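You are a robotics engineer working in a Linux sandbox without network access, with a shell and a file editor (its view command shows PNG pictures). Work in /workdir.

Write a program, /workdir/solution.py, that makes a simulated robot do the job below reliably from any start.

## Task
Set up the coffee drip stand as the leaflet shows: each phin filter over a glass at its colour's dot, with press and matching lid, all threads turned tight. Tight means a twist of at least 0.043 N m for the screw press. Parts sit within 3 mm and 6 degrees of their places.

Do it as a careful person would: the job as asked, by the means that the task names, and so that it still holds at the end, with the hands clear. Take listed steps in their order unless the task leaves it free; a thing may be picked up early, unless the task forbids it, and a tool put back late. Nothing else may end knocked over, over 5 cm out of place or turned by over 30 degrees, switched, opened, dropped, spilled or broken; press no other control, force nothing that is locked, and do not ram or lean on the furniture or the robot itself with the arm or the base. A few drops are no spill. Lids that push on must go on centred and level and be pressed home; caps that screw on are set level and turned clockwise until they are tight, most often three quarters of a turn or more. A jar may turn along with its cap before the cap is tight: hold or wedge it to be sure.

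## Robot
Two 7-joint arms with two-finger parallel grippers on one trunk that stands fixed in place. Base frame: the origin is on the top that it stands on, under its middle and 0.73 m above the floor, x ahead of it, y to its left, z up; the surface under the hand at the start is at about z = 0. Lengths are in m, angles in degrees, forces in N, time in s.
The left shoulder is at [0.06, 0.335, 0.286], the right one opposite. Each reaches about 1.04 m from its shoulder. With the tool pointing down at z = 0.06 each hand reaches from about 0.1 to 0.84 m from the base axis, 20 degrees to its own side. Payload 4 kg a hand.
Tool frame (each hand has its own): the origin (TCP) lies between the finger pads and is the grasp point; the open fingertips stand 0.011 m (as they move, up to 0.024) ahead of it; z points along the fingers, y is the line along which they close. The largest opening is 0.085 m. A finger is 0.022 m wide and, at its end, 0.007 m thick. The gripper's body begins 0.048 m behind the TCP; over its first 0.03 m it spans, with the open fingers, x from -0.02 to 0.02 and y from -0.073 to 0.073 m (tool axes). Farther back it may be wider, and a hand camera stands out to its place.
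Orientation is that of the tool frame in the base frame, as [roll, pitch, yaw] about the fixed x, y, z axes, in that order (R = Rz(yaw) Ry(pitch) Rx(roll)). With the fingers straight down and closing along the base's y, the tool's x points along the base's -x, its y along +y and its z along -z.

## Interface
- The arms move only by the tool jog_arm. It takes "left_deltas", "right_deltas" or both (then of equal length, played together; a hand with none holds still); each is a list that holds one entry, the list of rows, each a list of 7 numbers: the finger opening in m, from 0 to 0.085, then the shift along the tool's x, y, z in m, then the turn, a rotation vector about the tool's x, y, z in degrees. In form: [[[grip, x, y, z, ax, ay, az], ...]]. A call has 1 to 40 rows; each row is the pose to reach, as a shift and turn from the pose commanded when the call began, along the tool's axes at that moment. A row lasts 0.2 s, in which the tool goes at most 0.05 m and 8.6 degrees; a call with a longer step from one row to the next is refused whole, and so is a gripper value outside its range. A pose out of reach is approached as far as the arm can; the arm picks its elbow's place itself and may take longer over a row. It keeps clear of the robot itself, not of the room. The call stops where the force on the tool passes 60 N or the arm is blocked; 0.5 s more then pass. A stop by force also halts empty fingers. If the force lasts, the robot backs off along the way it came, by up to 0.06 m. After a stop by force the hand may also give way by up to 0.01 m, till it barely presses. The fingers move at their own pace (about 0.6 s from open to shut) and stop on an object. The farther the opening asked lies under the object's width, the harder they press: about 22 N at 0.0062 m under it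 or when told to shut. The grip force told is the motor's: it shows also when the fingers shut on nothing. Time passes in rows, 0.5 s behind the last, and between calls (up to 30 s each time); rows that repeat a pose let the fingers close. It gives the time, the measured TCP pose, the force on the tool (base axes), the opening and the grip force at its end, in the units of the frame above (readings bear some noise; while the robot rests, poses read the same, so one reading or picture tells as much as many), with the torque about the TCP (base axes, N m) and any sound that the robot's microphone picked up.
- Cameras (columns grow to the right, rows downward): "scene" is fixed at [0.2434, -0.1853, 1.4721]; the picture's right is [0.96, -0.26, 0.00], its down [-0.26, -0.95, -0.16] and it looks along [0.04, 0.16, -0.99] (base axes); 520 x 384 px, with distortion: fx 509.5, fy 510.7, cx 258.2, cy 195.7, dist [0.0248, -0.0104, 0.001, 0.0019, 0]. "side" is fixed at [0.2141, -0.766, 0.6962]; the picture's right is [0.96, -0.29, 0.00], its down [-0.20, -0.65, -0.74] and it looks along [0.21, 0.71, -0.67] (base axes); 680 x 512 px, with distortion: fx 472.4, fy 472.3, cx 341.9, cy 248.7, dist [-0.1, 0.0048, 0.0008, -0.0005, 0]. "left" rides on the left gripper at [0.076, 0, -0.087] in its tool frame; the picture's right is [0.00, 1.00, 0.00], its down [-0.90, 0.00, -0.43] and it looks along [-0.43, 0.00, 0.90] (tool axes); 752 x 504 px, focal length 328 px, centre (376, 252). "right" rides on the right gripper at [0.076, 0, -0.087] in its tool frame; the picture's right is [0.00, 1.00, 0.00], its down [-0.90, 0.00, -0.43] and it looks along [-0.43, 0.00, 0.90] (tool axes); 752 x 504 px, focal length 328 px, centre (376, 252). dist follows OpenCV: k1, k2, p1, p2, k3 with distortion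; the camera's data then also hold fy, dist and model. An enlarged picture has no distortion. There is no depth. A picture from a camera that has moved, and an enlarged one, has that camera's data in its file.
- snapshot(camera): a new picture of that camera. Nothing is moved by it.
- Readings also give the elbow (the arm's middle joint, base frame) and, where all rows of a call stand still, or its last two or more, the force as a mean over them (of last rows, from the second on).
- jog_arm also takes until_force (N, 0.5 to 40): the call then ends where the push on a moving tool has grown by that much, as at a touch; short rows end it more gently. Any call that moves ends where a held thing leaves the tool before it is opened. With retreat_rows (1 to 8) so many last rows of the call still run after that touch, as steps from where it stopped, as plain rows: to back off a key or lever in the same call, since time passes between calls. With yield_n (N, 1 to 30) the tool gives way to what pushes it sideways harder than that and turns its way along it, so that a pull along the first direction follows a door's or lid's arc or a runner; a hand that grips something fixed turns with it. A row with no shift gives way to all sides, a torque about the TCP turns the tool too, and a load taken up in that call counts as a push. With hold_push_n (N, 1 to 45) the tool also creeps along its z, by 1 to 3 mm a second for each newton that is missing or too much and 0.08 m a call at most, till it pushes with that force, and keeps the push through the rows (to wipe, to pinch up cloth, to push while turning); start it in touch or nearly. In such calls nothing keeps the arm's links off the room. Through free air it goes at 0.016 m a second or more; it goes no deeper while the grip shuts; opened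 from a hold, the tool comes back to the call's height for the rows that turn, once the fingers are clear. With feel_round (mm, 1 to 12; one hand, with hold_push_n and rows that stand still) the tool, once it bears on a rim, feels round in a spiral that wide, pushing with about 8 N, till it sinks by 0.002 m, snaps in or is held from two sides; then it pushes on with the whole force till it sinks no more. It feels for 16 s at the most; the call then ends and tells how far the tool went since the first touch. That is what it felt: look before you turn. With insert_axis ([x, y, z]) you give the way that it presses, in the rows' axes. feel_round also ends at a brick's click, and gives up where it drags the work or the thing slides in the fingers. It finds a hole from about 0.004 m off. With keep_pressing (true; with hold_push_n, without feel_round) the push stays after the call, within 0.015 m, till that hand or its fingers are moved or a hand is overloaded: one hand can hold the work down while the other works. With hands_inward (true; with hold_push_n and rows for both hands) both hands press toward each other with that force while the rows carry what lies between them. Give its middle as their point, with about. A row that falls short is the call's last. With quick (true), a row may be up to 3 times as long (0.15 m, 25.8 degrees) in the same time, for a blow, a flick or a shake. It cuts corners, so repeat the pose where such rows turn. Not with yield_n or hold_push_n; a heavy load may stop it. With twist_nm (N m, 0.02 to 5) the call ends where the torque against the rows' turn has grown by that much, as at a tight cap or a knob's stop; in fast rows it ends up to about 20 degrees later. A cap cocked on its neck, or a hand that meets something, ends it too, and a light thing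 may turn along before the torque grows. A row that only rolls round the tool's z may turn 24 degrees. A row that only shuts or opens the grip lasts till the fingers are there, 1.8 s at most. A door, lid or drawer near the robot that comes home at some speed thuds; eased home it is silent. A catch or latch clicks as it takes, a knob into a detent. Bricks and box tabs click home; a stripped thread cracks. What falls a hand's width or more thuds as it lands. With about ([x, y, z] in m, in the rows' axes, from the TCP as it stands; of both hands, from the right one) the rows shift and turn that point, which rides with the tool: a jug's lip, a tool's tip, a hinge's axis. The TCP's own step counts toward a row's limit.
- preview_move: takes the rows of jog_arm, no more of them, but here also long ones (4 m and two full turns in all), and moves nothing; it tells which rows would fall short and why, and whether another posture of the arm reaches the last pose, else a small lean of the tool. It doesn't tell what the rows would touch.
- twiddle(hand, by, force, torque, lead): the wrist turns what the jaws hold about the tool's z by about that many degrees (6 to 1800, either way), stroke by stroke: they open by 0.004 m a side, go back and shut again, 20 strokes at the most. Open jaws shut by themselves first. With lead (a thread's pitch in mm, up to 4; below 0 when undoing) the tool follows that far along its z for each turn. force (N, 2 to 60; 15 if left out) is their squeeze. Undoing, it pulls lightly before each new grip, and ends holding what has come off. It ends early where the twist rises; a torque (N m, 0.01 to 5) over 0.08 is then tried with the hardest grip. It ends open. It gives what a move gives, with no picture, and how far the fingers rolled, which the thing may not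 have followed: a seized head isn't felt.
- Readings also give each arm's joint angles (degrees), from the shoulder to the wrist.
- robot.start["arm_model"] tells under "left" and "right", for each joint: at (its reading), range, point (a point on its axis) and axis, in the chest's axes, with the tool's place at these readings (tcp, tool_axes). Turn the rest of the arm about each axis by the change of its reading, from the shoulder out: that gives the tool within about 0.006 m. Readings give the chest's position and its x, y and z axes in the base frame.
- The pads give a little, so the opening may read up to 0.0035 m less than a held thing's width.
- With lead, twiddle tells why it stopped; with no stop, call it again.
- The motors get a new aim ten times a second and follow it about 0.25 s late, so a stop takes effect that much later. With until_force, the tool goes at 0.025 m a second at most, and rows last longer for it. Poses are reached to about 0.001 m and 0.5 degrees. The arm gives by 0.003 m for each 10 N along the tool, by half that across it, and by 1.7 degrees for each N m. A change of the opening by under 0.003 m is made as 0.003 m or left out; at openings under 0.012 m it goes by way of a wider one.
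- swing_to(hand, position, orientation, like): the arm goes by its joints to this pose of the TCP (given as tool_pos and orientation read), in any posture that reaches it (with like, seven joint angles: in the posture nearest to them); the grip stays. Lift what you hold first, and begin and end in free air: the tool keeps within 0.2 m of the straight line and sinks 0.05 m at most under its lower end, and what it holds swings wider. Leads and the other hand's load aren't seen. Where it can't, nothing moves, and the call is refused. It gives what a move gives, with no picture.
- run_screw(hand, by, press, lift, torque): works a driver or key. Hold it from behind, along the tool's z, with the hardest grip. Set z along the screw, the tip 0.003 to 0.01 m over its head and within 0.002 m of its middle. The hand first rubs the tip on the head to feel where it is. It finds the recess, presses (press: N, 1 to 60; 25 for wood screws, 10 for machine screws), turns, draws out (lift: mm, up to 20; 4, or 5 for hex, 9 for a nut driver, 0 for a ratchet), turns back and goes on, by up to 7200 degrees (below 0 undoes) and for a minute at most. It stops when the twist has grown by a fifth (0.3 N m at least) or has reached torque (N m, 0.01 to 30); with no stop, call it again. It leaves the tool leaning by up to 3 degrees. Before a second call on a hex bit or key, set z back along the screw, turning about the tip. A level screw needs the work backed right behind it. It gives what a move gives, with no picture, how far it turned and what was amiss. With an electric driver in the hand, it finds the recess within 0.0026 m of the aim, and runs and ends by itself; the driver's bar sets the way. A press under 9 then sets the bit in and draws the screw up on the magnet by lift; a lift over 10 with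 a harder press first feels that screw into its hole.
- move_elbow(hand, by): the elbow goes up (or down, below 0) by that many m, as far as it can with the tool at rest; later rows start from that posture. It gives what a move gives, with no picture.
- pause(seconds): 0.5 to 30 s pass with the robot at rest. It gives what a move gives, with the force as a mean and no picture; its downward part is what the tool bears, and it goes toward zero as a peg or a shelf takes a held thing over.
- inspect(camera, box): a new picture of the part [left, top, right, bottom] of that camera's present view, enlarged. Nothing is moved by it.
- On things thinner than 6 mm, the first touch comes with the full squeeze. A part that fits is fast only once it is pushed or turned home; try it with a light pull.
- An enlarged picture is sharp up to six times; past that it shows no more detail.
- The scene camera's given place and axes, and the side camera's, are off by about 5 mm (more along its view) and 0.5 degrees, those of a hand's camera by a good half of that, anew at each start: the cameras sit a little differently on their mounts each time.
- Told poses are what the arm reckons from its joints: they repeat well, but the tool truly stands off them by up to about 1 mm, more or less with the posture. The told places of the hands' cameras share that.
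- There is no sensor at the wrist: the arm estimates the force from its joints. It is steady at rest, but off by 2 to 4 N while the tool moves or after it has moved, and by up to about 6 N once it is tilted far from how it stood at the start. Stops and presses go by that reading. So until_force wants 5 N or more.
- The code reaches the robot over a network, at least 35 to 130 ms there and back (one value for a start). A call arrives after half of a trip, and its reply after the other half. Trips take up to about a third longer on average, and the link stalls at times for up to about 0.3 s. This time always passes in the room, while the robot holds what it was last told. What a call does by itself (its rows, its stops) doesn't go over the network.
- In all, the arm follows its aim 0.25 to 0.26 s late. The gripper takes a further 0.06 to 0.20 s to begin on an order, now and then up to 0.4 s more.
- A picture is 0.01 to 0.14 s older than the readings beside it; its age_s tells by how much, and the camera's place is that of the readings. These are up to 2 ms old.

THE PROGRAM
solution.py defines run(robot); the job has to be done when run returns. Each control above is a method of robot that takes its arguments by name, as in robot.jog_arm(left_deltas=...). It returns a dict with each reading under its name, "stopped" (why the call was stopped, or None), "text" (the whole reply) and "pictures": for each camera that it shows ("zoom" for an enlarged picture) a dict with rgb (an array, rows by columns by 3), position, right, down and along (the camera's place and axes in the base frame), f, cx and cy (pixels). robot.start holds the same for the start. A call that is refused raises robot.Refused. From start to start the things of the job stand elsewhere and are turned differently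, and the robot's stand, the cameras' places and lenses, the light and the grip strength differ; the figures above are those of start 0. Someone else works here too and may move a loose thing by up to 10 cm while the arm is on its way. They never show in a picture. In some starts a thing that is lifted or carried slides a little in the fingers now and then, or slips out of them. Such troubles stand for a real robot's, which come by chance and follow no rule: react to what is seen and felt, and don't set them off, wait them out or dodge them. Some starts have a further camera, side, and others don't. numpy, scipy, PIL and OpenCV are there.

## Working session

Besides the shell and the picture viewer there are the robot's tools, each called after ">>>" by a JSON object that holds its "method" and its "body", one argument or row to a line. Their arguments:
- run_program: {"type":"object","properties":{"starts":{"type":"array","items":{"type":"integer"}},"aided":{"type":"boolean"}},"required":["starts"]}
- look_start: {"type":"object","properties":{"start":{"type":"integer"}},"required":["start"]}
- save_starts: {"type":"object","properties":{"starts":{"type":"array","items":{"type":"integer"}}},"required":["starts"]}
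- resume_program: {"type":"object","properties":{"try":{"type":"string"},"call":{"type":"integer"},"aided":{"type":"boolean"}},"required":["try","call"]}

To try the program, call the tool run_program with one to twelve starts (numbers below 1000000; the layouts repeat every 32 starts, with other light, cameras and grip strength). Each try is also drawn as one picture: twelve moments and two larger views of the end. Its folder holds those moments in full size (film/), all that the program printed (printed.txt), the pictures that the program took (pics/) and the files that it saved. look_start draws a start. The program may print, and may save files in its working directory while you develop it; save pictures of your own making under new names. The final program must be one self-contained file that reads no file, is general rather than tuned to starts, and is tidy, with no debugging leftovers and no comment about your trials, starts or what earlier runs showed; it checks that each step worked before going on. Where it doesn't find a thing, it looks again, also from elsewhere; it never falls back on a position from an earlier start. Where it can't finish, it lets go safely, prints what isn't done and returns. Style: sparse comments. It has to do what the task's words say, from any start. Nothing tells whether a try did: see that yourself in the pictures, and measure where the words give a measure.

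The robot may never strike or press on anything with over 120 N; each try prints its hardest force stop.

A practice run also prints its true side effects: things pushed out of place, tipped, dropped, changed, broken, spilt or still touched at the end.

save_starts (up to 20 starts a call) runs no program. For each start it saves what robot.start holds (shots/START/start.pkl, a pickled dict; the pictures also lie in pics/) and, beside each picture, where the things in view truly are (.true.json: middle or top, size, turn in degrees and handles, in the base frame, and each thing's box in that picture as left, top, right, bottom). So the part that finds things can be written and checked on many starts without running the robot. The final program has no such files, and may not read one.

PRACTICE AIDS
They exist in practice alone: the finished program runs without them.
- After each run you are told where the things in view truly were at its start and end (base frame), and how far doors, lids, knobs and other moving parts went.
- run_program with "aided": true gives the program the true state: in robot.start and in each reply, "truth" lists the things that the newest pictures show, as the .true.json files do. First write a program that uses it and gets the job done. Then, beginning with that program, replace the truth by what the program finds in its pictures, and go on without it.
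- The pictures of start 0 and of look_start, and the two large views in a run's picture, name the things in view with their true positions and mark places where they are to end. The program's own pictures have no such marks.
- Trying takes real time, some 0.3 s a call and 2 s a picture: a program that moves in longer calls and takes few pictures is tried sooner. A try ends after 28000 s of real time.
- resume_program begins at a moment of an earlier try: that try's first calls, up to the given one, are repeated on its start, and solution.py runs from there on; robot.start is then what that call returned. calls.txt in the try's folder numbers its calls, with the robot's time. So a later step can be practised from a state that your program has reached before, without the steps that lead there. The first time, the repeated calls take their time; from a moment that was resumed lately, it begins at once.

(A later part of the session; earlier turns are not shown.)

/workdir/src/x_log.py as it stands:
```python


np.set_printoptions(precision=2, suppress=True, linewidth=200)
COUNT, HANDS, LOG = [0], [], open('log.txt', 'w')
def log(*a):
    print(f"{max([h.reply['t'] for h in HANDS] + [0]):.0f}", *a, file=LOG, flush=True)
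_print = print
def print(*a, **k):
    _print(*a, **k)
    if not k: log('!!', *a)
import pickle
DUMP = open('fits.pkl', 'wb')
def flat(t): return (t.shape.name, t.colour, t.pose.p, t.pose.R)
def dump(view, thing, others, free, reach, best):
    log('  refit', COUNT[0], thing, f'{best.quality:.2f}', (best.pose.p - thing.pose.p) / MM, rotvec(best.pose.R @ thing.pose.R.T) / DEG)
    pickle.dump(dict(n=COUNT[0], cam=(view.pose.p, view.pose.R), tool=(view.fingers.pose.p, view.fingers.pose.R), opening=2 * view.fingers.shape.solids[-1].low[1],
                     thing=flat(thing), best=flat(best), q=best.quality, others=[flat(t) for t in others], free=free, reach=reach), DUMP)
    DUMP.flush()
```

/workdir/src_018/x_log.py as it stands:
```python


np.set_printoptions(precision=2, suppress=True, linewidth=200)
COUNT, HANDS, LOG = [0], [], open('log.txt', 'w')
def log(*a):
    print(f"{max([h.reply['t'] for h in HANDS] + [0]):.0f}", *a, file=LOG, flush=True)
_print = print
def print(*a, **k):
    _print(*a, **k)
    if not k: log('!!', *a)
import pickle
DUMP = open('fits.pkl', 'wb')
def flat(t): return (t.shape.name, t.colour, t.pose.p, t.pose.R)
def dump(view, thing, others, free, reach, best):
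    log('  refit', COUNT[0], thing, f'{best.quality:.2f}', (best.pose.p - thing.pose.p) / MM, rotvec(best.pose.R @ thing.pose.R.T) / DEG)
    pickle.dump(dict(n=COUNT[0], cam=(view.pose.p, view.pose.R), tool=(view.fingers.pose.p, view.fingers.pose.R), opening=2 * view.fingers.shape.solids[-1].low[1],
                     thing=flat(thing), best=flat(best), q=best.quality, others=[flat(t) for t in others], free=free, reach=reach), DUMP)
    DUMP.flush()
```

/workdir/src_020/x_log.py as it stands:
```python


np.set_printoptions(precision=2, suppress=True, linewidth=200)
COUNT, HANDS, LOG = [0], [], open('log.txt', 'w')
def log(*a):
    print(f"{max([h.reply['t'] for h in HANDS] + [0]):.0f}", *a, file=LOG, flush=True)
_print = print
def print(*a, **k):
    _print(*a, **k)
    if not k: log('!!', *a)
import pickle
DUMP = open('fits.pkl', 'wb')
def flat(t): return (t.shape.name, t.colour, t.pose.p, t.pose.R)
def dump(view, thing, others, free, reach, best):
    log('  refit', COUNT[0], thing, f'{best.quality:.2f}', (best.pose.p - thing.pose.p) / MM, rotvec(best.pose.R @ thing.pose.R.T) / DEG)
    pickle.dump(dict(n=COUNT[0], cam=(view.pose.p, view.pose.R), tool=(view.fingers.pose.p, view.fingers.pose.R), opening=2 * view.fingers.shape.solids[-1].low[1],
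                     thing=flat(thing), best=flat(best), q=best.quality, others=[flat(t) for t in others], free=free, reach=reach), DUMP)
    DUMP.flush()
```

>>> {"method": "run_program", "body": {
  "starts": [64,65,67,69,71,73,75,77,78,80]
}}

```text
start 64: the program ran to its end; ended at 929 s after 463 calls; force stops 0; side effects: none; picture: runs/027_start64/film.png
truly, at the start (base frame, m): drip stand middle [0.318, 0.079, 0.059], turned -152.0 degrees; filter shelf middle [0.294, -0.381, 0.021], turned -4.0 degrees; drip glass middle [0.208, -0.196, 0.042], turned -94.0 degrees; gold phin middle [0.355, 0.304, 0.037], turned -90.0 degrees; gold phin lid middle [0.462, 0.434, 0.025], turned -90.0 degrees; drip glass middle [0.308, -0.204, 0.042], turned -94.0 degrees; red phin middle [0.462, 0.304, 0.037], turned -90.0 degrees; red phin lid middle [0.248, 0.434, 0.025], turned -90.0 degrees; drip glass middle [0.407, -0.212, 0.042], turned -94.0 degrees; blue phin middle [0.248, 0.304, 0.037], turned -90.0 degrees; blue phin lid middle [0.355, 0.434, 0.025], turned -90.0 degrees; screw press middle [0.201, -0.283, 0.032], turned -94.0 degrees; screw press middle [0.301, -0.29, 0.032], turned -94.0 degrees; screw press middle [0.401, -0.298, 0.032], turned -94.0 degrees; table chilli sauce bottle flip cap middle [0.43, 0.699, 0.177], turned to -0.0 degrees (shut 0.0, open 150.0); phin tray middle [0.355, 0.389, 0.007], turned -90.0 degrees
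truly, at the end (base frame, m): drip stand middle [0.318, 0.08, 0.059], turned -152.0 degrees; filter shelf middle [0.318, 0.081, 0.104], turned 28.0 degrees; drip glass middle [0.247, 0.042, 0.049], turned -81.0 degrees; gold phin middle [0.389, 0.119, 0.131], turned 70.0 degrees; gold phin lid middle [0.39, 0.119, 0.175], turned -145.0 degrees; drip glass middle [0.319, 0.08, 0.049], turned -76.0 degrees; red phin middle [0.318, 0.081, 0.131], turned 109.0 degrees; red phin lid middle [0.318, 0.08, 0.175], turned -155.0 degrees; drip glass middle [0.389, 0.117, 0.049], turned -60.0 degrees; blue phin middle [0.247, 0.044, 0.131], turned 14.0 degrees; blue phin lid middle [0.248, 0.043, 0.175], turned -171.0 degrees; screw press middle [0.318, 0.081, 0.15], turned -152.0 degrees; screw press middle [0.247, 0.044, 0.15], turned 152.0 degrees; screw press middle [0.389, 0.119, 0.15], turned 173.0 degrees; table chilli sauce bottle flip cap middle [0.43, 0.699, 0.177], turned to -0.0 degrees (shut 0.0, open 150.0); table chilli sauce bottle middle [0.43, 0.7, 0.091], turned 20.0 degrees
truly, parts that move: table chilli sauce bottle flip cap turns from 0 (shut) to 150 (open) degrees: -0 at the start, -0 to -0 on the way, -0 at the end
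The drip stand is set up.

start 65: the program ran to its end; ended at 863 s after 449 calls; force stops 0; side effects: none; picture: runs/027_start65/film.png
truly, at the start (base frame, m): drip stand middle [0.271, 0.1, 0.059], turned -114.0 degrees; filter shelf middle [0.309, -0.345, 0.021], turned 1.0 degrees; drip glass middle [0.205, -0.17, 0.042], turned -89.0 degrees; gold phin middle [0.305, 0.354, 0.037], turned -90.0 degrees; gold phin lid middle [0.412, 0.484, 0.025], turned -90.0 degrees; drip glass middle [0.305, -0.167, 0.042], turned -89.0 degrees; red phin middle [0.412, 0.332, 0.037], turned -144.0 degrees; red phin lid middle [0.198, 0.484, 0.025], turned -90.0 degrees; drip glass middle [0.405, -0.165, 0.042], turned -89.0 degrees; blue phin middle [0.198, 0.354, 0.037], turned -90.0 degrees; blue phin lid middle [0.305, 0.484, 0.025], turned -90.0 degrees; screw press middle [0.207, -0.257, 0.032], turned -89.0 degrees; screw press middle [0.307, -0.254, 0.032], turned -89.0 degrees; screw press middle [0.407, -0.252, 0.032], turned -89.0 degrees; table chilli sauce bottle flip cap middle [0.38, 0.749, 0.177], turned to -0.0 degrees (shut 0.0, open 150.0); phin tray middle [0.305, 0.439, 0.007], turned -90.0 degrees
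truly, at the end (base frame, m): drip stand middle [0.271, 0.1, 0.059], turned -114.0 degrees; filter shelf middle [0.272, 0.1, 0.104], turned 66.0 degrees; drip glass middle [0.271, 0.1, 0.049], turned -69.0 degrees; gold phin middle [0.304, 0.173, 0.131], turned 66.0 degrees; gold phin lid middle [0.304, 0.173, 0.175], turned -154.0 degrees; drip glass middle [0.239, 0.026, 0.049], turned -61.0 degrees; red phin middle [0.271, 0.1, 0.131], turned 17.0 degrees; red phin lid middle [0.271, 0.099, 0.175], turned -179.0 degrees; drip glass middle [0.304, 0.173, 0.049], turned -54.0 degrees; blue phin middle [0.238, 0.027, 0.131], turned 97.0 degrees; blue phin lid middle [0.238, 0.026, 0.175], turned -175.0 degrees; screw press middle [0.304, 0.173, 0.15], turned 151.0 degrees; screw press middle [0.238, 0.027, 0.15], turned -147.0 degrees; phin tray middle [0.305, 0.439, 0.007], turned -90.0 degrees; table chilli sauce bottle middle [0.38, 0.75, 0.091], turned 20.0 degrees; drip glass tray middle [0.307, -0.252, 0.008], turned -89.0 degrees
truly, parts that move: table chilli sauce bottle flip cap turns from 0 (shut) to 150 (open) degrees: -0 at the start, -0 to -0 on the way, -0 at the end
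The drip stand is set up.

start 67: the program ran to its end; ended at 887 s after 449 calls; force stops 0; side effects: none; picture: runs/027_start67/film.png
truly, at the start (base frame, m): drip stand middle [0.237, 0.096, 0.059], turned -169.0 degrees; filter shelf middle [0.335, -0.42, 0.021], turned 7.0 degrees; drip glass middle [0.237, -0.205, 0.042], turned -89.0 degrees; gold phin middle [0.378, 0.291, 0.037], turned -94.0 degrees; gold phin lid middle [0.493, 0.414, 0.025], turned -94.0 degrees; drip glass middle [0.337, -0.203, 0.042], turned -89.0 degrees; red phin middle [0.484, 0.284, 0.037], turned -94.0 degrees; red phin lid middle [0.279, 0.428, 0.025], turned -94.0 degrees; drip glass middle [0.437, -0.202, 0.042], turned -89.0 degrees; blue phin middle [0.271, 0.298, 0.037], turned -94.0 degrees; blue phin lid middle [0.386, 0.421, 0.025], turned -94.0 degrees; screw press middle [0.238, -0.292, 0.032], turned -89.0 degrees; screw press middle [0.338, -0.29, 0.032], turned -89.0 degrees; screw press middle [0.438, -0.289, 0.032], turned -89.0 degrees; table chilli sauce bottle flip cap middle [0.43, 0.699, 0.177], turned to -0.0 degrees (shut 0.0, open 150.0); table chilli sauce bottle middle [0.43, 0.7, 0.091], turned 20.0 degrees
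truly, at the end (base frame, m): drip stand middle [0.237, 0.096, 0.059], turned -169.0 degrees; filter shelf middle [0.237, 0.096, 0.104], turned 10.0 degrees; drip glass middle [0.158, 0.081, 0.049], turned -72.0 degrees; gold phin middle [0.316, 0.111, 0.131], turned 59.0 degrees; gold phin lid middle [0.316, 0.111, 0.175], turned -144.0 degrees; drip glass middle [0.236, 0.096, 0.049], turned -59.0 degrees; red phin middle [0.236, 0.097, 0.131], turned 70.0 degrees; red phin lid middle [0.237, 0.097, 0.175], turned -157.0 degrees; drip glass middle [0.316, 0.111, 0.049], turned -64.0 degrees; blue phin middle [0.158, 0.082, 0.131], turned 92.0 degrees; blue phin lid middle [0.158, 0.082, 0.175], turned -169.0 degrees; screw press middle [0.316, 0.111, 0.15], turned 147.0 degrees; screw press middle [0.236, 0.097, 0.15], turned 155.0 degrees; screw press middle [0.158, 0.082, 0.15], turned 167.0 degrees; table chilli sauce bottle middle [0.43, 0.7, 0.091], turned 20.0 degrees; phin tray middle [0.383, 0.376, 0.007], turned -94.0 degrees
truly, parts that move: table chilli sauce bottle flip cap turns from 0 (shut) to 150 (open) degrees: -0 at the start, -0 to -0 on the way, -0 at the end
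The drip stand is set up.

start 69: the program ran to its end; ended at 941 s after 478 calls; force stops 0; side effects: none; picture: runs/027_start69/film.png
truly, at the start (base frame, m): drip stand middle [0.288, 0.077, 0.059], turned -25.0 degrees; filter shelf middle [0.308, -0.393, 0.019], turned 11.0 degrees; drip glass middle [0.205, -0.155, 0.042], turned -90.0 degrees; gold phin middle [0.335, 0.322, 0.037], turned -81.0 degrees; gold phin lid middle [0.419, 0.467, 0.025], turned -81.0 degrees; drip glass middle [0.305, -0.155, 0.042], turned -90.0 degrees; red phin middle [0.453, 0.31, 0.037], turned -161.0 degrees; red phin lid middle [0.208, 0.433, 0.025], turned -81.0 degrees; drip glass middle [0.405, -0.155, 0.042], turned -90.0 degrees; blue phin middle [0.229, 0.305, 0.037], turned -81.0 degrees; blue phin lid middle [0.314, 0.45, 0.025], turned -81.0 degrees; screw press middle [0.205, -0.242, 0.032], turned -90.0 degrees; screw press middle [0.305, -0.242, 0.032], turned -90.0 degrees; screw press middle [0.405, -0.242, 0.032], turned -90.0 degrees; phin tray middle [0.321, 0.406, 0.007], turned -81.0 degrees; table chilli sauce bottle flip cap middle [0.38, 0.749, 0.177], turned to -0.0 degrees (shut 0.0, open 150.0)
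truly, at the end (base frame, m): drip stand middle [0.288, 0.077, 0.059], turned -25.0 degrees; filter shelf middle [0.288, 0.078, 0.104], turned -25.0 degrees; drip glass middle [0.362, 0.043, 0.049], turned -12.0 degrees; gold phin middle [0.215, 0.11, 0.131], turned 55.0 degrees; gold phin lid middle [0.216, 0.109, 0.175], turned -156.0 degrees; drip glass middle [0.288, 0.078, 0.049], turned -90.0 degrees; red phin middle [0.287, 0.079, 0.131], turned -42.0 degrees; red phin lid middle [0.287, 0.078, 0.175], turned -156.0 degrees; drip glass middle [0.215, 0.11, 0.049], turned 11.0 degrees; blue phin middle [0.36, 0.045, 0.131], turned 96.0 degrees; blue phin lid middle [0.36, 0.045, 0.175], turned -140.0 degrees; screw press middle [0.287, 0.079, 0.15], turned 117.0 degrees; screw press middle [0.36, 0.045, 0.15], turned 137.0 degrees; screw press middle [0.215, 0.11, 0.15], turned 179.0 degrees; table chilli sauce bottle flip cap middle [0.38, 0.749, 0.177], turned to -0.0 degrees (shut 0.0, open 150.0); phin tray middle [0.321, 0.406, 0.007], turned -81.0 degrees
truly, parts that move: table chilli sauce bottle flip cap turns from 0 (shut) to 150 (open) degrees: -0 at the start, -0 to -0 on the way, -0 at the end
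Trouble: the glass is not between the fingers.
The drip stand is set up.

start 71: the program ran to its end; ended at 920 s after 458 calls; force stops 0; side effects: none; picture: runs/027_start71/film.png
truly, at the start (base frame, m): drip stand middle [0.267, 0.065, 0.059], turned 122.0 degrees; filter shelf middle [0.371, -0.374, 0.021], turned 172.0 degrees; drip glass middle [0.255, -0.205, 0.042], turned -90.0 degrees; gold phin middle [0.355, 0.304, 0.037], turned -90.0 degrees; gold phin lid middle [0.462, 0.434, 0.025], turned -90.0 degrees; drip glass middle [0.355, -0.205, 0.042], turned -90.0 degrees; red phin middle [0.494, 0.268, 0.037], turned 17.0 degrees; red phin lid middle [0.248, 0.434, 0.025], turned -90.0 degrees; drip glass middle [0.455, -0.205, 0.042], turned -90.0 degrees; blue phin middle [0.248, 0.304, 0.037], turned -90.0 degrees; blue phin lid middle [0.355, 0.434, 0.025], turned -90.0 degrees; screw press middle [0.255, -0.292, 0.032], turned -90.0 degrees; screw press middle [0.355, -0.292, 0.032], turned -90.0 degrees; screw press middle [0.455, -0.292, 0.032], turned -90.0 degrees; phin tray middle [0.355, 0.389, 0.007], turned -90.0 degrees; yellow t-shirt middle [0.664, 0.201, 0.034], its own corners (two of the hem, then the upper outer ends) [[0.733, 0.201, 0.002], [0.676, 0.202, 0.001], [0.636, 0.295, 0.001], [0.723, 0.12, 0.005]], the middle of its top edge [0.572, 0.207, 0.002], 21% lying open
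truly, at the end (base frame, m): drip stand middle [0.267, 0.065, 0.059], turned 122.0 degrees; filter shelf middle [0.268, 0.065, 0.104], turned -58.0 degrees; drip glass middle [0.225, 0.132, 0.049], turned -30.0 degrees; gold phin middle [0.311, -0.004, 0.131], turned 70.0 degrees; gold phin lid middle [0.311, -0.004, 0.175], turned -169.0 degrees; drip glass middle [0.267, 0.065, 0.049], turned -33.0 degrees; red phin middle [0.267, 0.064, 0.131], turned 161.0 degrees; red phin lid middle [0.268, 0.064, 0.175], turned 174.0 degrees; drip glass middle [0.31, -0.003, 0.049], turned -18.0 degrees; blue phin middle [0.226, 0.132, 0.131], turned 153.0 degrees; blue phin lid middle [0.227, 0.132, 0.175], turned -140.0 degrees; screw press middle [0.226, 0.132, 0.15], turned -113.0 degrees; screw press middle [0.267, 0.064, 0.15], turned 179.0 degrees; screw press middle [0.311, -0.004, 0.15], turned 170.0 degrees; table chilli sauce bottle flip cap middle [0.43, 0.699, 0.177], turned to -0.0 degrees (shut 0.0, open 150.0); table chilli sauce bottle middle [0.43, 0.7, 0.091], turned 20.0 degrees
truly, parts that move: table chilli sauce bottle flip cap turns from 0 (shut) to 150 (open) degrees: -0 at the start, -0 to -0 on the way, -0 at the end
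The drip stand is set up.

start 73: the program ran to its end; ended at 895 s after 459 calls; force stops 0; side effects: none; picture: runs/027_start73/film.png
truly, at the start (base frame, m): drip stand middle [0.363, 0.064, 0.059], turned 170.0 degrees; filter shelf middle [0.297, -0.411, 0.021], turned 177.0 degrees; drip glass middle [0.216, -0.226, 0.042], turned -86.0 degrees; gold phin middle [0.355, 0.304, 0.037], turned -90.0 degrees; gold phin lid middle [0.462, 0.434, 0.025], turned -90.0 degrees; drip glass middle [0.316, -0.219, 0.042], turned -86.0 degrees; red phin middle [0.491, 0.31, 0.037], turned 176.0 degrees; red phin lid middle [0.248, 0.434, 0.025], turned -90.0 degrees; drip glass middle [0.416, -0.212, 0.042], turned -86.0 degrees; blue phin middle [0.248, 0.304, 0.037], turned -90.0 degrees; blue phin lid middle [0.355, 0.434, 0.025], turned -90.0 degrees; screw press middle [0.223, -0.313, 0.032], turned -86.0 degrees; screw press middle [0.322, -0.306, 0.032], turned -86.0 degrees; screw press middle [0.422, -0.299, 0.032], turned -86.0 degrees; drip stand leaflet middle [0.653, -0.16, 0.133], turned -93.0 degrees; table chilli sauce bottle flip cap middle [0.43, 0.699, 0.177], turned to -0.0 degrees (shut 0.0, open 150.0)
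truly, at the end (base frame, m): drip stand middle [0.363, 0.064, 0.059], turned 170.0 degrees; filter shelf middle [0.364, 0.064, 0.104], turned 169.0 degrees; drip glass middle [0.362, 0.064, 0.049], turned -108.0 degrees; gold phin middle [0.442, 0.049, 0.131], turned 86.0 degrees; gold phin lid middle [0.442, 0.048, 0.175], turned -152.0 degrees; drip glass middle [0.285, 0.079, 0.049], turned -75.0 degrees; red phin middle [0.365, 0.063, 0.131], turned -24.0 degrees; red phin lid middle [0.365, 0.063, 0.175], turned -154.0 degrees; drip glass middle [0.443, 0.05, 0.049], turned -77.0 degrees; blue phin middle [0.286, 0.079, 0.131], turned 88.0 degrees; blue phin lid middle [0.287, 0.079, 0.175], turned -166.0 degrees; screw press middle [0.442, 0.049, 0.15], turned 161.0 degrees; screw press middle [0.286, 0.079, 0.15], turned 179.0 degrees; screw press middle [0.365, 0.063, 0.15], turned 170.0 degrees; table chilli sauce bottle flip cap middle [0.43, 0.699, 0.177], turned to -0.0 degrees (shut 0.0, open 150.0); table chilli sauce bottle middle [0.43, 0.7, 0.091], turned 20.0 degrees
truly, parts that move: table chilli sauce bottle flip cap turns from 0 (shut) to 150 (open) degrees: -0 at the start, -0 to -0 on the way, -0 at the end
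Trouble: the press is not between the fingers.
The drip stand is set up.

start 75: the program ran to its end; ended at 927 s after 480 calls; force stops 0; side effects: none; picture: runs/027_start75/film.png
truly, at the start (base frame, m): drip stand middle [0.312, 0.068, 0.059], turned -13.0 degrees; filter shelf middle [0.352, -0.395, 0.019], turned 41.0 degrees; drip glass middle [0.205, -0.155, 0.042], turned -90.0 degrees; gold phin middle [0.305, 0.354, 0.037], turned -90.0 degrees; gold phin lid middle [0.412, 0.484, 0.025], turned -90.0 degrees; drip glass middle [0.305, -0.155, 0.042], turned -90.0 degrees; red phin middle [0.44, 0.366, 0.037], turned -127.0 degrees; red phin lid middle [0.198, 0.484, 0.025], turned -90.0 degrees; drip glass middle [0.405, -0.155, 0.042], turned -90.0 degrees; blue phin middle [0.198, 0.354, 0.037], turned -90.0 degrees; blue phin lid middle [0.305, 0.484, 0.025], turned -90.0 degrees; screw press middle [0.205, -0.242, 0.032], turned -90.0 degrees; screw press middle [0.305, -0.242, 0.032], turned -90.0 degrees; screw press middle [0.405, -0.242, 0.032], turned -90.0 degrees; table chilli sauce bottle flip cap middle [0.38, 0.749, 0.177], turned to -0.0 degrees (shut 0.0, open 150.0); table chilli sauce bottle middle [0.38, 0.75, 0.091], turned 20.0 degrees
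truly, at the end (base frame, m): drip stand middle [0.286, 0.116, 0.059], turned -12.0 degrees; filter shelf middle [0.285, 0.116, 0.104], turned -12.0 degrees; drip glass middle [0.286, 0.116, 0.049], turned -109.0 degrees; gold phin middle [0.206, 0.132, 0.131], turned 142.0 degrees; gold phin lid middle [0.206, 0.131, 0.175], turned -175.0 degrees; drip glass middle [0.364, 0.1, 0.049], turned -102.0 degrees; red phin middle [0.284, 0.116, 0.131], turned 34.0 degrees; red phin lid middle [0.285, 0.115, 0.175], turned -171.0 degrees; drip glass middle [0.207, 0.133, 0.049], turned -101.0 degrees; blue phin middle [0.362, 0.1, 0.131], turned 35.0 degrees; blue phin lid middle [0.362, 0.1, 0.175], turned -158.0 degrees; screw press middle [0.206, 0.132, 0.15], turned -84.0 degrees; screw press middle [0.362, 0.1, 0.15], turned 143.0 degrees; table chilli sauce bottle flip cap middle [0.38, 0.749, 0.177], turned to -0.0 degrees (shut 0.0, open 150.0); phin tray middle [0.305, 0.439, 0.007], turned -90.0 degrees; table chilli sauce bottle middle [0.38, 0.75, 0.091], turned 20.0 degrees
truly, parts that move: table chilli sauce bottle flip cap turns from 0 (shut) to 150 (open) degrees: -0 at the start, -0 to -0 on the way, -0 at the end
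Trouble: the pictures of the stand do not agree.
The drip stand is set up.

start 77: the program ran to its end; ended at 857 s after 444 calls; force stops 0; side effects: none; picture: runs/027_start77/film.png
truly, at the start (base frame, m): drip stand middle [0.347, 0.093, 0.059], turned -30.0 degrees; filter shelf middle [0.349, -0.344, 0.021], turned 2.0 degrees; drip glass middle [0.244, -0.169, 0.042], turned -88.0 degrees; gold phin middle [0.366, 0.329, 0.037], turned -95.0 degrees; gold phin lid middle [0.484, 0.448, 0.025], turned -95.0 degrees; drip glass middle [0.344, -0.166, 0.042], turned -88.0 degrees; red phin middle [0.503, 0.3, 0.037], turned 32.0 degrees; red phin lid middle [0.271, 0.468, 0.025], turned -95.0 degrees; drip glass middle [0.444, -0.163, 0.042], turned -88.0 degrees; blue phin middle [0.259, 0.339, 0.037], turned -95.0 degrees; blue phin lid middle [0.378, 0.458, 0.025], turned -95.0 degrees; screw press middle [0.246, -0.256, 0.032], turned -88.0 degrees; screw press middle [0.346, -0.253, 0.032], turned -88.0 degrees; screw press middle [0.446, -0.25, 0.032], turned -88.0 degrees; phin tray middle [0.374, 0.414, 0.007], turned -95.0 degrees; table chilli sauce bottle flip cap middle [0.43, 0.749, 0.177], turned to -0.0 degrees (shut 0.0, open 150.0)
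truly, at the end (base frame, m): drip stand middle [0.347, 0.093, 0.059], turned -30.0 degrees; filter shelf middle [0.346, 0.093, 0.104], turned -30.0 degrees; drip glass middle [0.346, 0.094, 0.049], turned -125.0 degrees; gold phin middle [0.277, 0.132, 0.131], turned 90.0 degrees; gold phin lid middle [0.278, 0.131, 0.175], turned -158.0 degrees; drip glass middle [0.416, 0.053, 0.049], turned -113.0 degrees; red phin middle [0.347, 0.092, 0.131], turned -149.0 degrees; red phin lid middle [0.347, 0.092, 0.175], turned -167.0 degrees; drip glass middle [0.277, 0.133, 0.049], turned 13.0 degrees; blue phin middle [0.415, 0.053, 0.131], turned 51.0 degrees; blue phin lid middle [0.415, 0.053, 0.175], turned -160.0 degrees; screw press middle [0.277, 0.132, 0.15], turned 154.0 degrees; screw press middle [0.347, 0.092, 0.15], turned 175.0 degrees; screw press middle [0.415, 0.053, 0.15], turned 165.0 degrees; table chilli sauce bottle flip cap middle [0.43, 0.749, 0.177], turned to -0.0 degrees (shut 0.0, open 150.0); phin tray middle [0.374, 0.414, 0.007], turned -95.0 degrees
truly, parts that move: table chilli sauce bottle flip cap turns from 0 (shut) to 150 (open) degrees: -0 at the start, -0 to -0 on the way, -0 at the end
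The drip stand is set up.

start 78: the program ran to its end; ended at 1416 s after 613 calls; force stops 0; side effects: none; picture: runs/027_start78/film.png
truly, at the start (base frame, m): drip stand middle [0.288, 0.112, 0.059], turned -133.0 degrees; filter shelf middle [0.288, -0.359, 0.021], turned 17.0 degrees; drip glass middle [0.194, -0.154, 0.042], turned -88.0 degrees; gold phin middle [0.305, 0.354, 0.037], turned -90.0 degrees; gold phin lid middle [0.412, 0.484, 0.025], turned -90.0 degrees; drip glass middle [0.294, -0.15, 0.042], turned -88.0 degrees; red phin middle [0.444, 0.339, 0.037], turned -177.0 degrees; red phin lid middle [0.198, 0.484, 0.025], turned -90.0 degrees; drip glass middle [0.394, -0.147, 0.042], turned -88.0 degrees; blue phin middle [0.198, 0.354, 0.037], turned -90.0 degrees; blue phin lid middle [0.305, 0.484, 0.025], turned -90.0 degrees; screw press middle [0.196, -0.24, 0.032], turned -88.0 degrees; screw press middle [0.296, -0.237, 0.032], turned -88.0 degrees; screw press middle [0.396, -0.234, 0.032], turned -88.0 degrees; table chilli sauce bottle flip cap middle [0.38, 0.749, 0.177], turned to -0.0 degrees (shut 0.0, open 150.0); table chilli sauce bottle middle [0.38, 0.75, 0.091], turned 20.0 degrees
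truly, at the end (base frame, m): drip stand middle [0.288, 0.112, 0.059], turned -133.0 degrees; filter shelf middle [0.289, 0.112, 0.104], turned 47.0 degrees; drip glass middle [0.235, 0.053, 0.049], turned -71.0 degrees; gold phin middle [0.343, 0.17, 0.131], turned 54.0 degrees; gold phin lid middle [0.344, 0.169, 0.175], turned -133.0 degrees; drip glass middle [0.289, 0.112, 0.049], turned -48.0 degrees; red phin middle [0.289, 0.111, 0.131], turned -25.0 degrees; red phin lid middle [0.289, 0.11, 0.175], turned -127.0 degrees; drip glass middle [0.342, 0.171, 0.049], turned -73.0 degrees; blue phin middle [0.236, 0.053, 0.131], turned 25.0 degrees; blue phin lid middle [0.236, 0.052, 0.175], turned -166.0 degrees; screw press middle [0.289, 0.111, 0.15], turned -118.0 degrees; screw press middle [0.236, 0.053, 0.15], turned 153.0 degrees; screw press middle [0.343, 0.17, 0.15], turned 149.0 degrees; table chilli sauce bottle flip cap middle [0.38, 0.749, 0.177], turned to -0.0 degrees (shut 0.0, open 150.0); phin tray middle [0.305, 0.439, 0.007], turned -90.0 degrees
truly, parts that move: table chilli sauce bottle flip cap turns from 0 (shut) to 150 (open) degrees: -0 at the start, -0 to -0 on the way, -0 at the end
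Trouble: the glass slipped out of the fingers.
Trouble: the glass slipped out of the fingers.
Trouble: the glass is no longer there.
The drip stand is set up.

start 80: the program ran to its end; ended at 1171 s after 529 calls; force stops 0; side effects: none; picture: runs/027_start80/film.png
truly, at the start (base frame, m): drip stand middle [0.254, 0.051, 0.059], turned -108.0 degrees; filter shelf middle [0.294, -0.423, 0.021], turned 8.0 degrees; drip glass middle [0.255, -0.205, 0.042], turned -90.0 degrees; gold phin middle [0.355, 0.304, 0.037], turned -90.0 degrees; gold phin lid middle [0.462, 0.434, 0.025], turned -90.0 degrees; drip glass middle [0.355, -0.205, 0.042], turned -90.0 degrees; red phin middle [0.462, 0.304, 0.037], turned -90.0 degrees; red phin lid middle [0.248, 0.434, 0.025], turned -90.0 degrees; drip glass middle [0.455, -0.205, 0.042], turned -90.0 degrees; blue phin middle [0.248, 0.304, 0.037], turned -90.0 degrees; blue phin lid middle [0.355, 0.434, 0.025], turned -90.0 degrees; screw press middle [0.255, -0.292, 0.032], turned -90.0 degrees; screw press middle [0.355, -0.292, 0.032], turned -90.0 degrees; screw press middle [0.455, -0.292, 0.032], turned -90.0 degrees; table chilli sauce bottle flip cap middle [0.43, 0.699, 0.177], turned to -0.0 degrees (shut 0.0, open 150.0); phin tray middle [0.355, 0.389, 0.007], turned -90.0 degrees
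truly, at the end (base frame, m): drip stand middle [0.254, 0.052, 0.059], turned -108.0 degrees; filter shelf middle [0.253, 0.051, 0.104], turned 72.0 degrees; drip glass middle [0.254, 0.051, 0.049], turned -68.0 degrees; gold phin middle [0.278, 0.127, 0.131], turned 40.0 degrees; gold phin lid middle [0.279, 0.127, 0.175], turned -157.0 degrees; drip glass middle [0.229, -0.024, 0.049], turned -42.0 degrees; red phin middle [0.253, 0.05, 0.131], turned 61.0 degrees; red phin lid middle [0.253, 0.049, 0.175], turned -178.0 degrees; drip glass middle [0.278, 0.127, 0.049], turned -36.0 degrees; blue phin middle [0.228, -0.026, 0.131], turned 62.0 degrees; blue phin lid middle [0.228, -0.026, 0.175], turned 179.0 degrees; screw press middle [0.228, -0.026, 0.15], turned 160.0 degrees; screw press middle [0.278, 0.127, 0.15], turned 151.0 degrees; table chilli sauce bottle flip cap middle [0.43, 0.699, 0.177], turned to -0.0 degrees (shut 0.0, open 150.0); table chilli sauce bottle middle [0.43, 0.7, 0.091], turned 20.0 degrees; phin tray middle [0.355, 0.389, 0.007], turned -90.0 degrees
truly, parts that move: table chilli sauce bottle flip cap turns from 0 (shut) to 150 (open) degrees: -0 at the start, -0 to -0 on the way, -0 at the end
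The drip stand is set up.
```

```bash
cd /workdir; ls; wc -l src/*; cat dev/build.py; ls runs | tail -15
```

```text
dev
old
pics
runs
shots
solution.py
src
src_018
src_020
start0
v
  281 src/a_geometry.py
  246 src/b_vision.py
  166 src/c_hand.py
  559 src/d_job.py
   18 src/x_log.py
   19 src/y_res.py
   40 src/z_drop.py
   32 src/z_exp1.py
   27 src/z_exp2.py
   25 src/z_exp3.py
   22 src/z_exp4.py
   24 src/z_leave.py
    5 src/z_noscrew.py
   11 src/z_shift.py
 1475 total
import sys,re
# build.py [final] : concatenates the sources; 'final' strips the debug lines
src=''.join(open(f'/workdir/src/{n}.py').read() for n in('a_geometry','b_vision','c_hand','d_job'))
if 'final' in sys.argv: src=''.join(l for l in src.splitlines(True) if not l.rstrip().endswith('#D'))
else:
    src+=open('/workdir/src/x_log.py').read().replace('_print = print','import builtins; _print = builtins.print')
    for a in sys.argv[1:]: src+=open(f'/workdir/src/{a}.py').read()
open('/workdir/solution.py','w').write(src)
compile(src,'s','exec')
025_start48
025_start53
026_start33
026_start50
026_start53
027_start64
027_start65
027_start67
027_start69
027_start71
027_start73
027_start75
027_start77
027_start78
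027_start80
```

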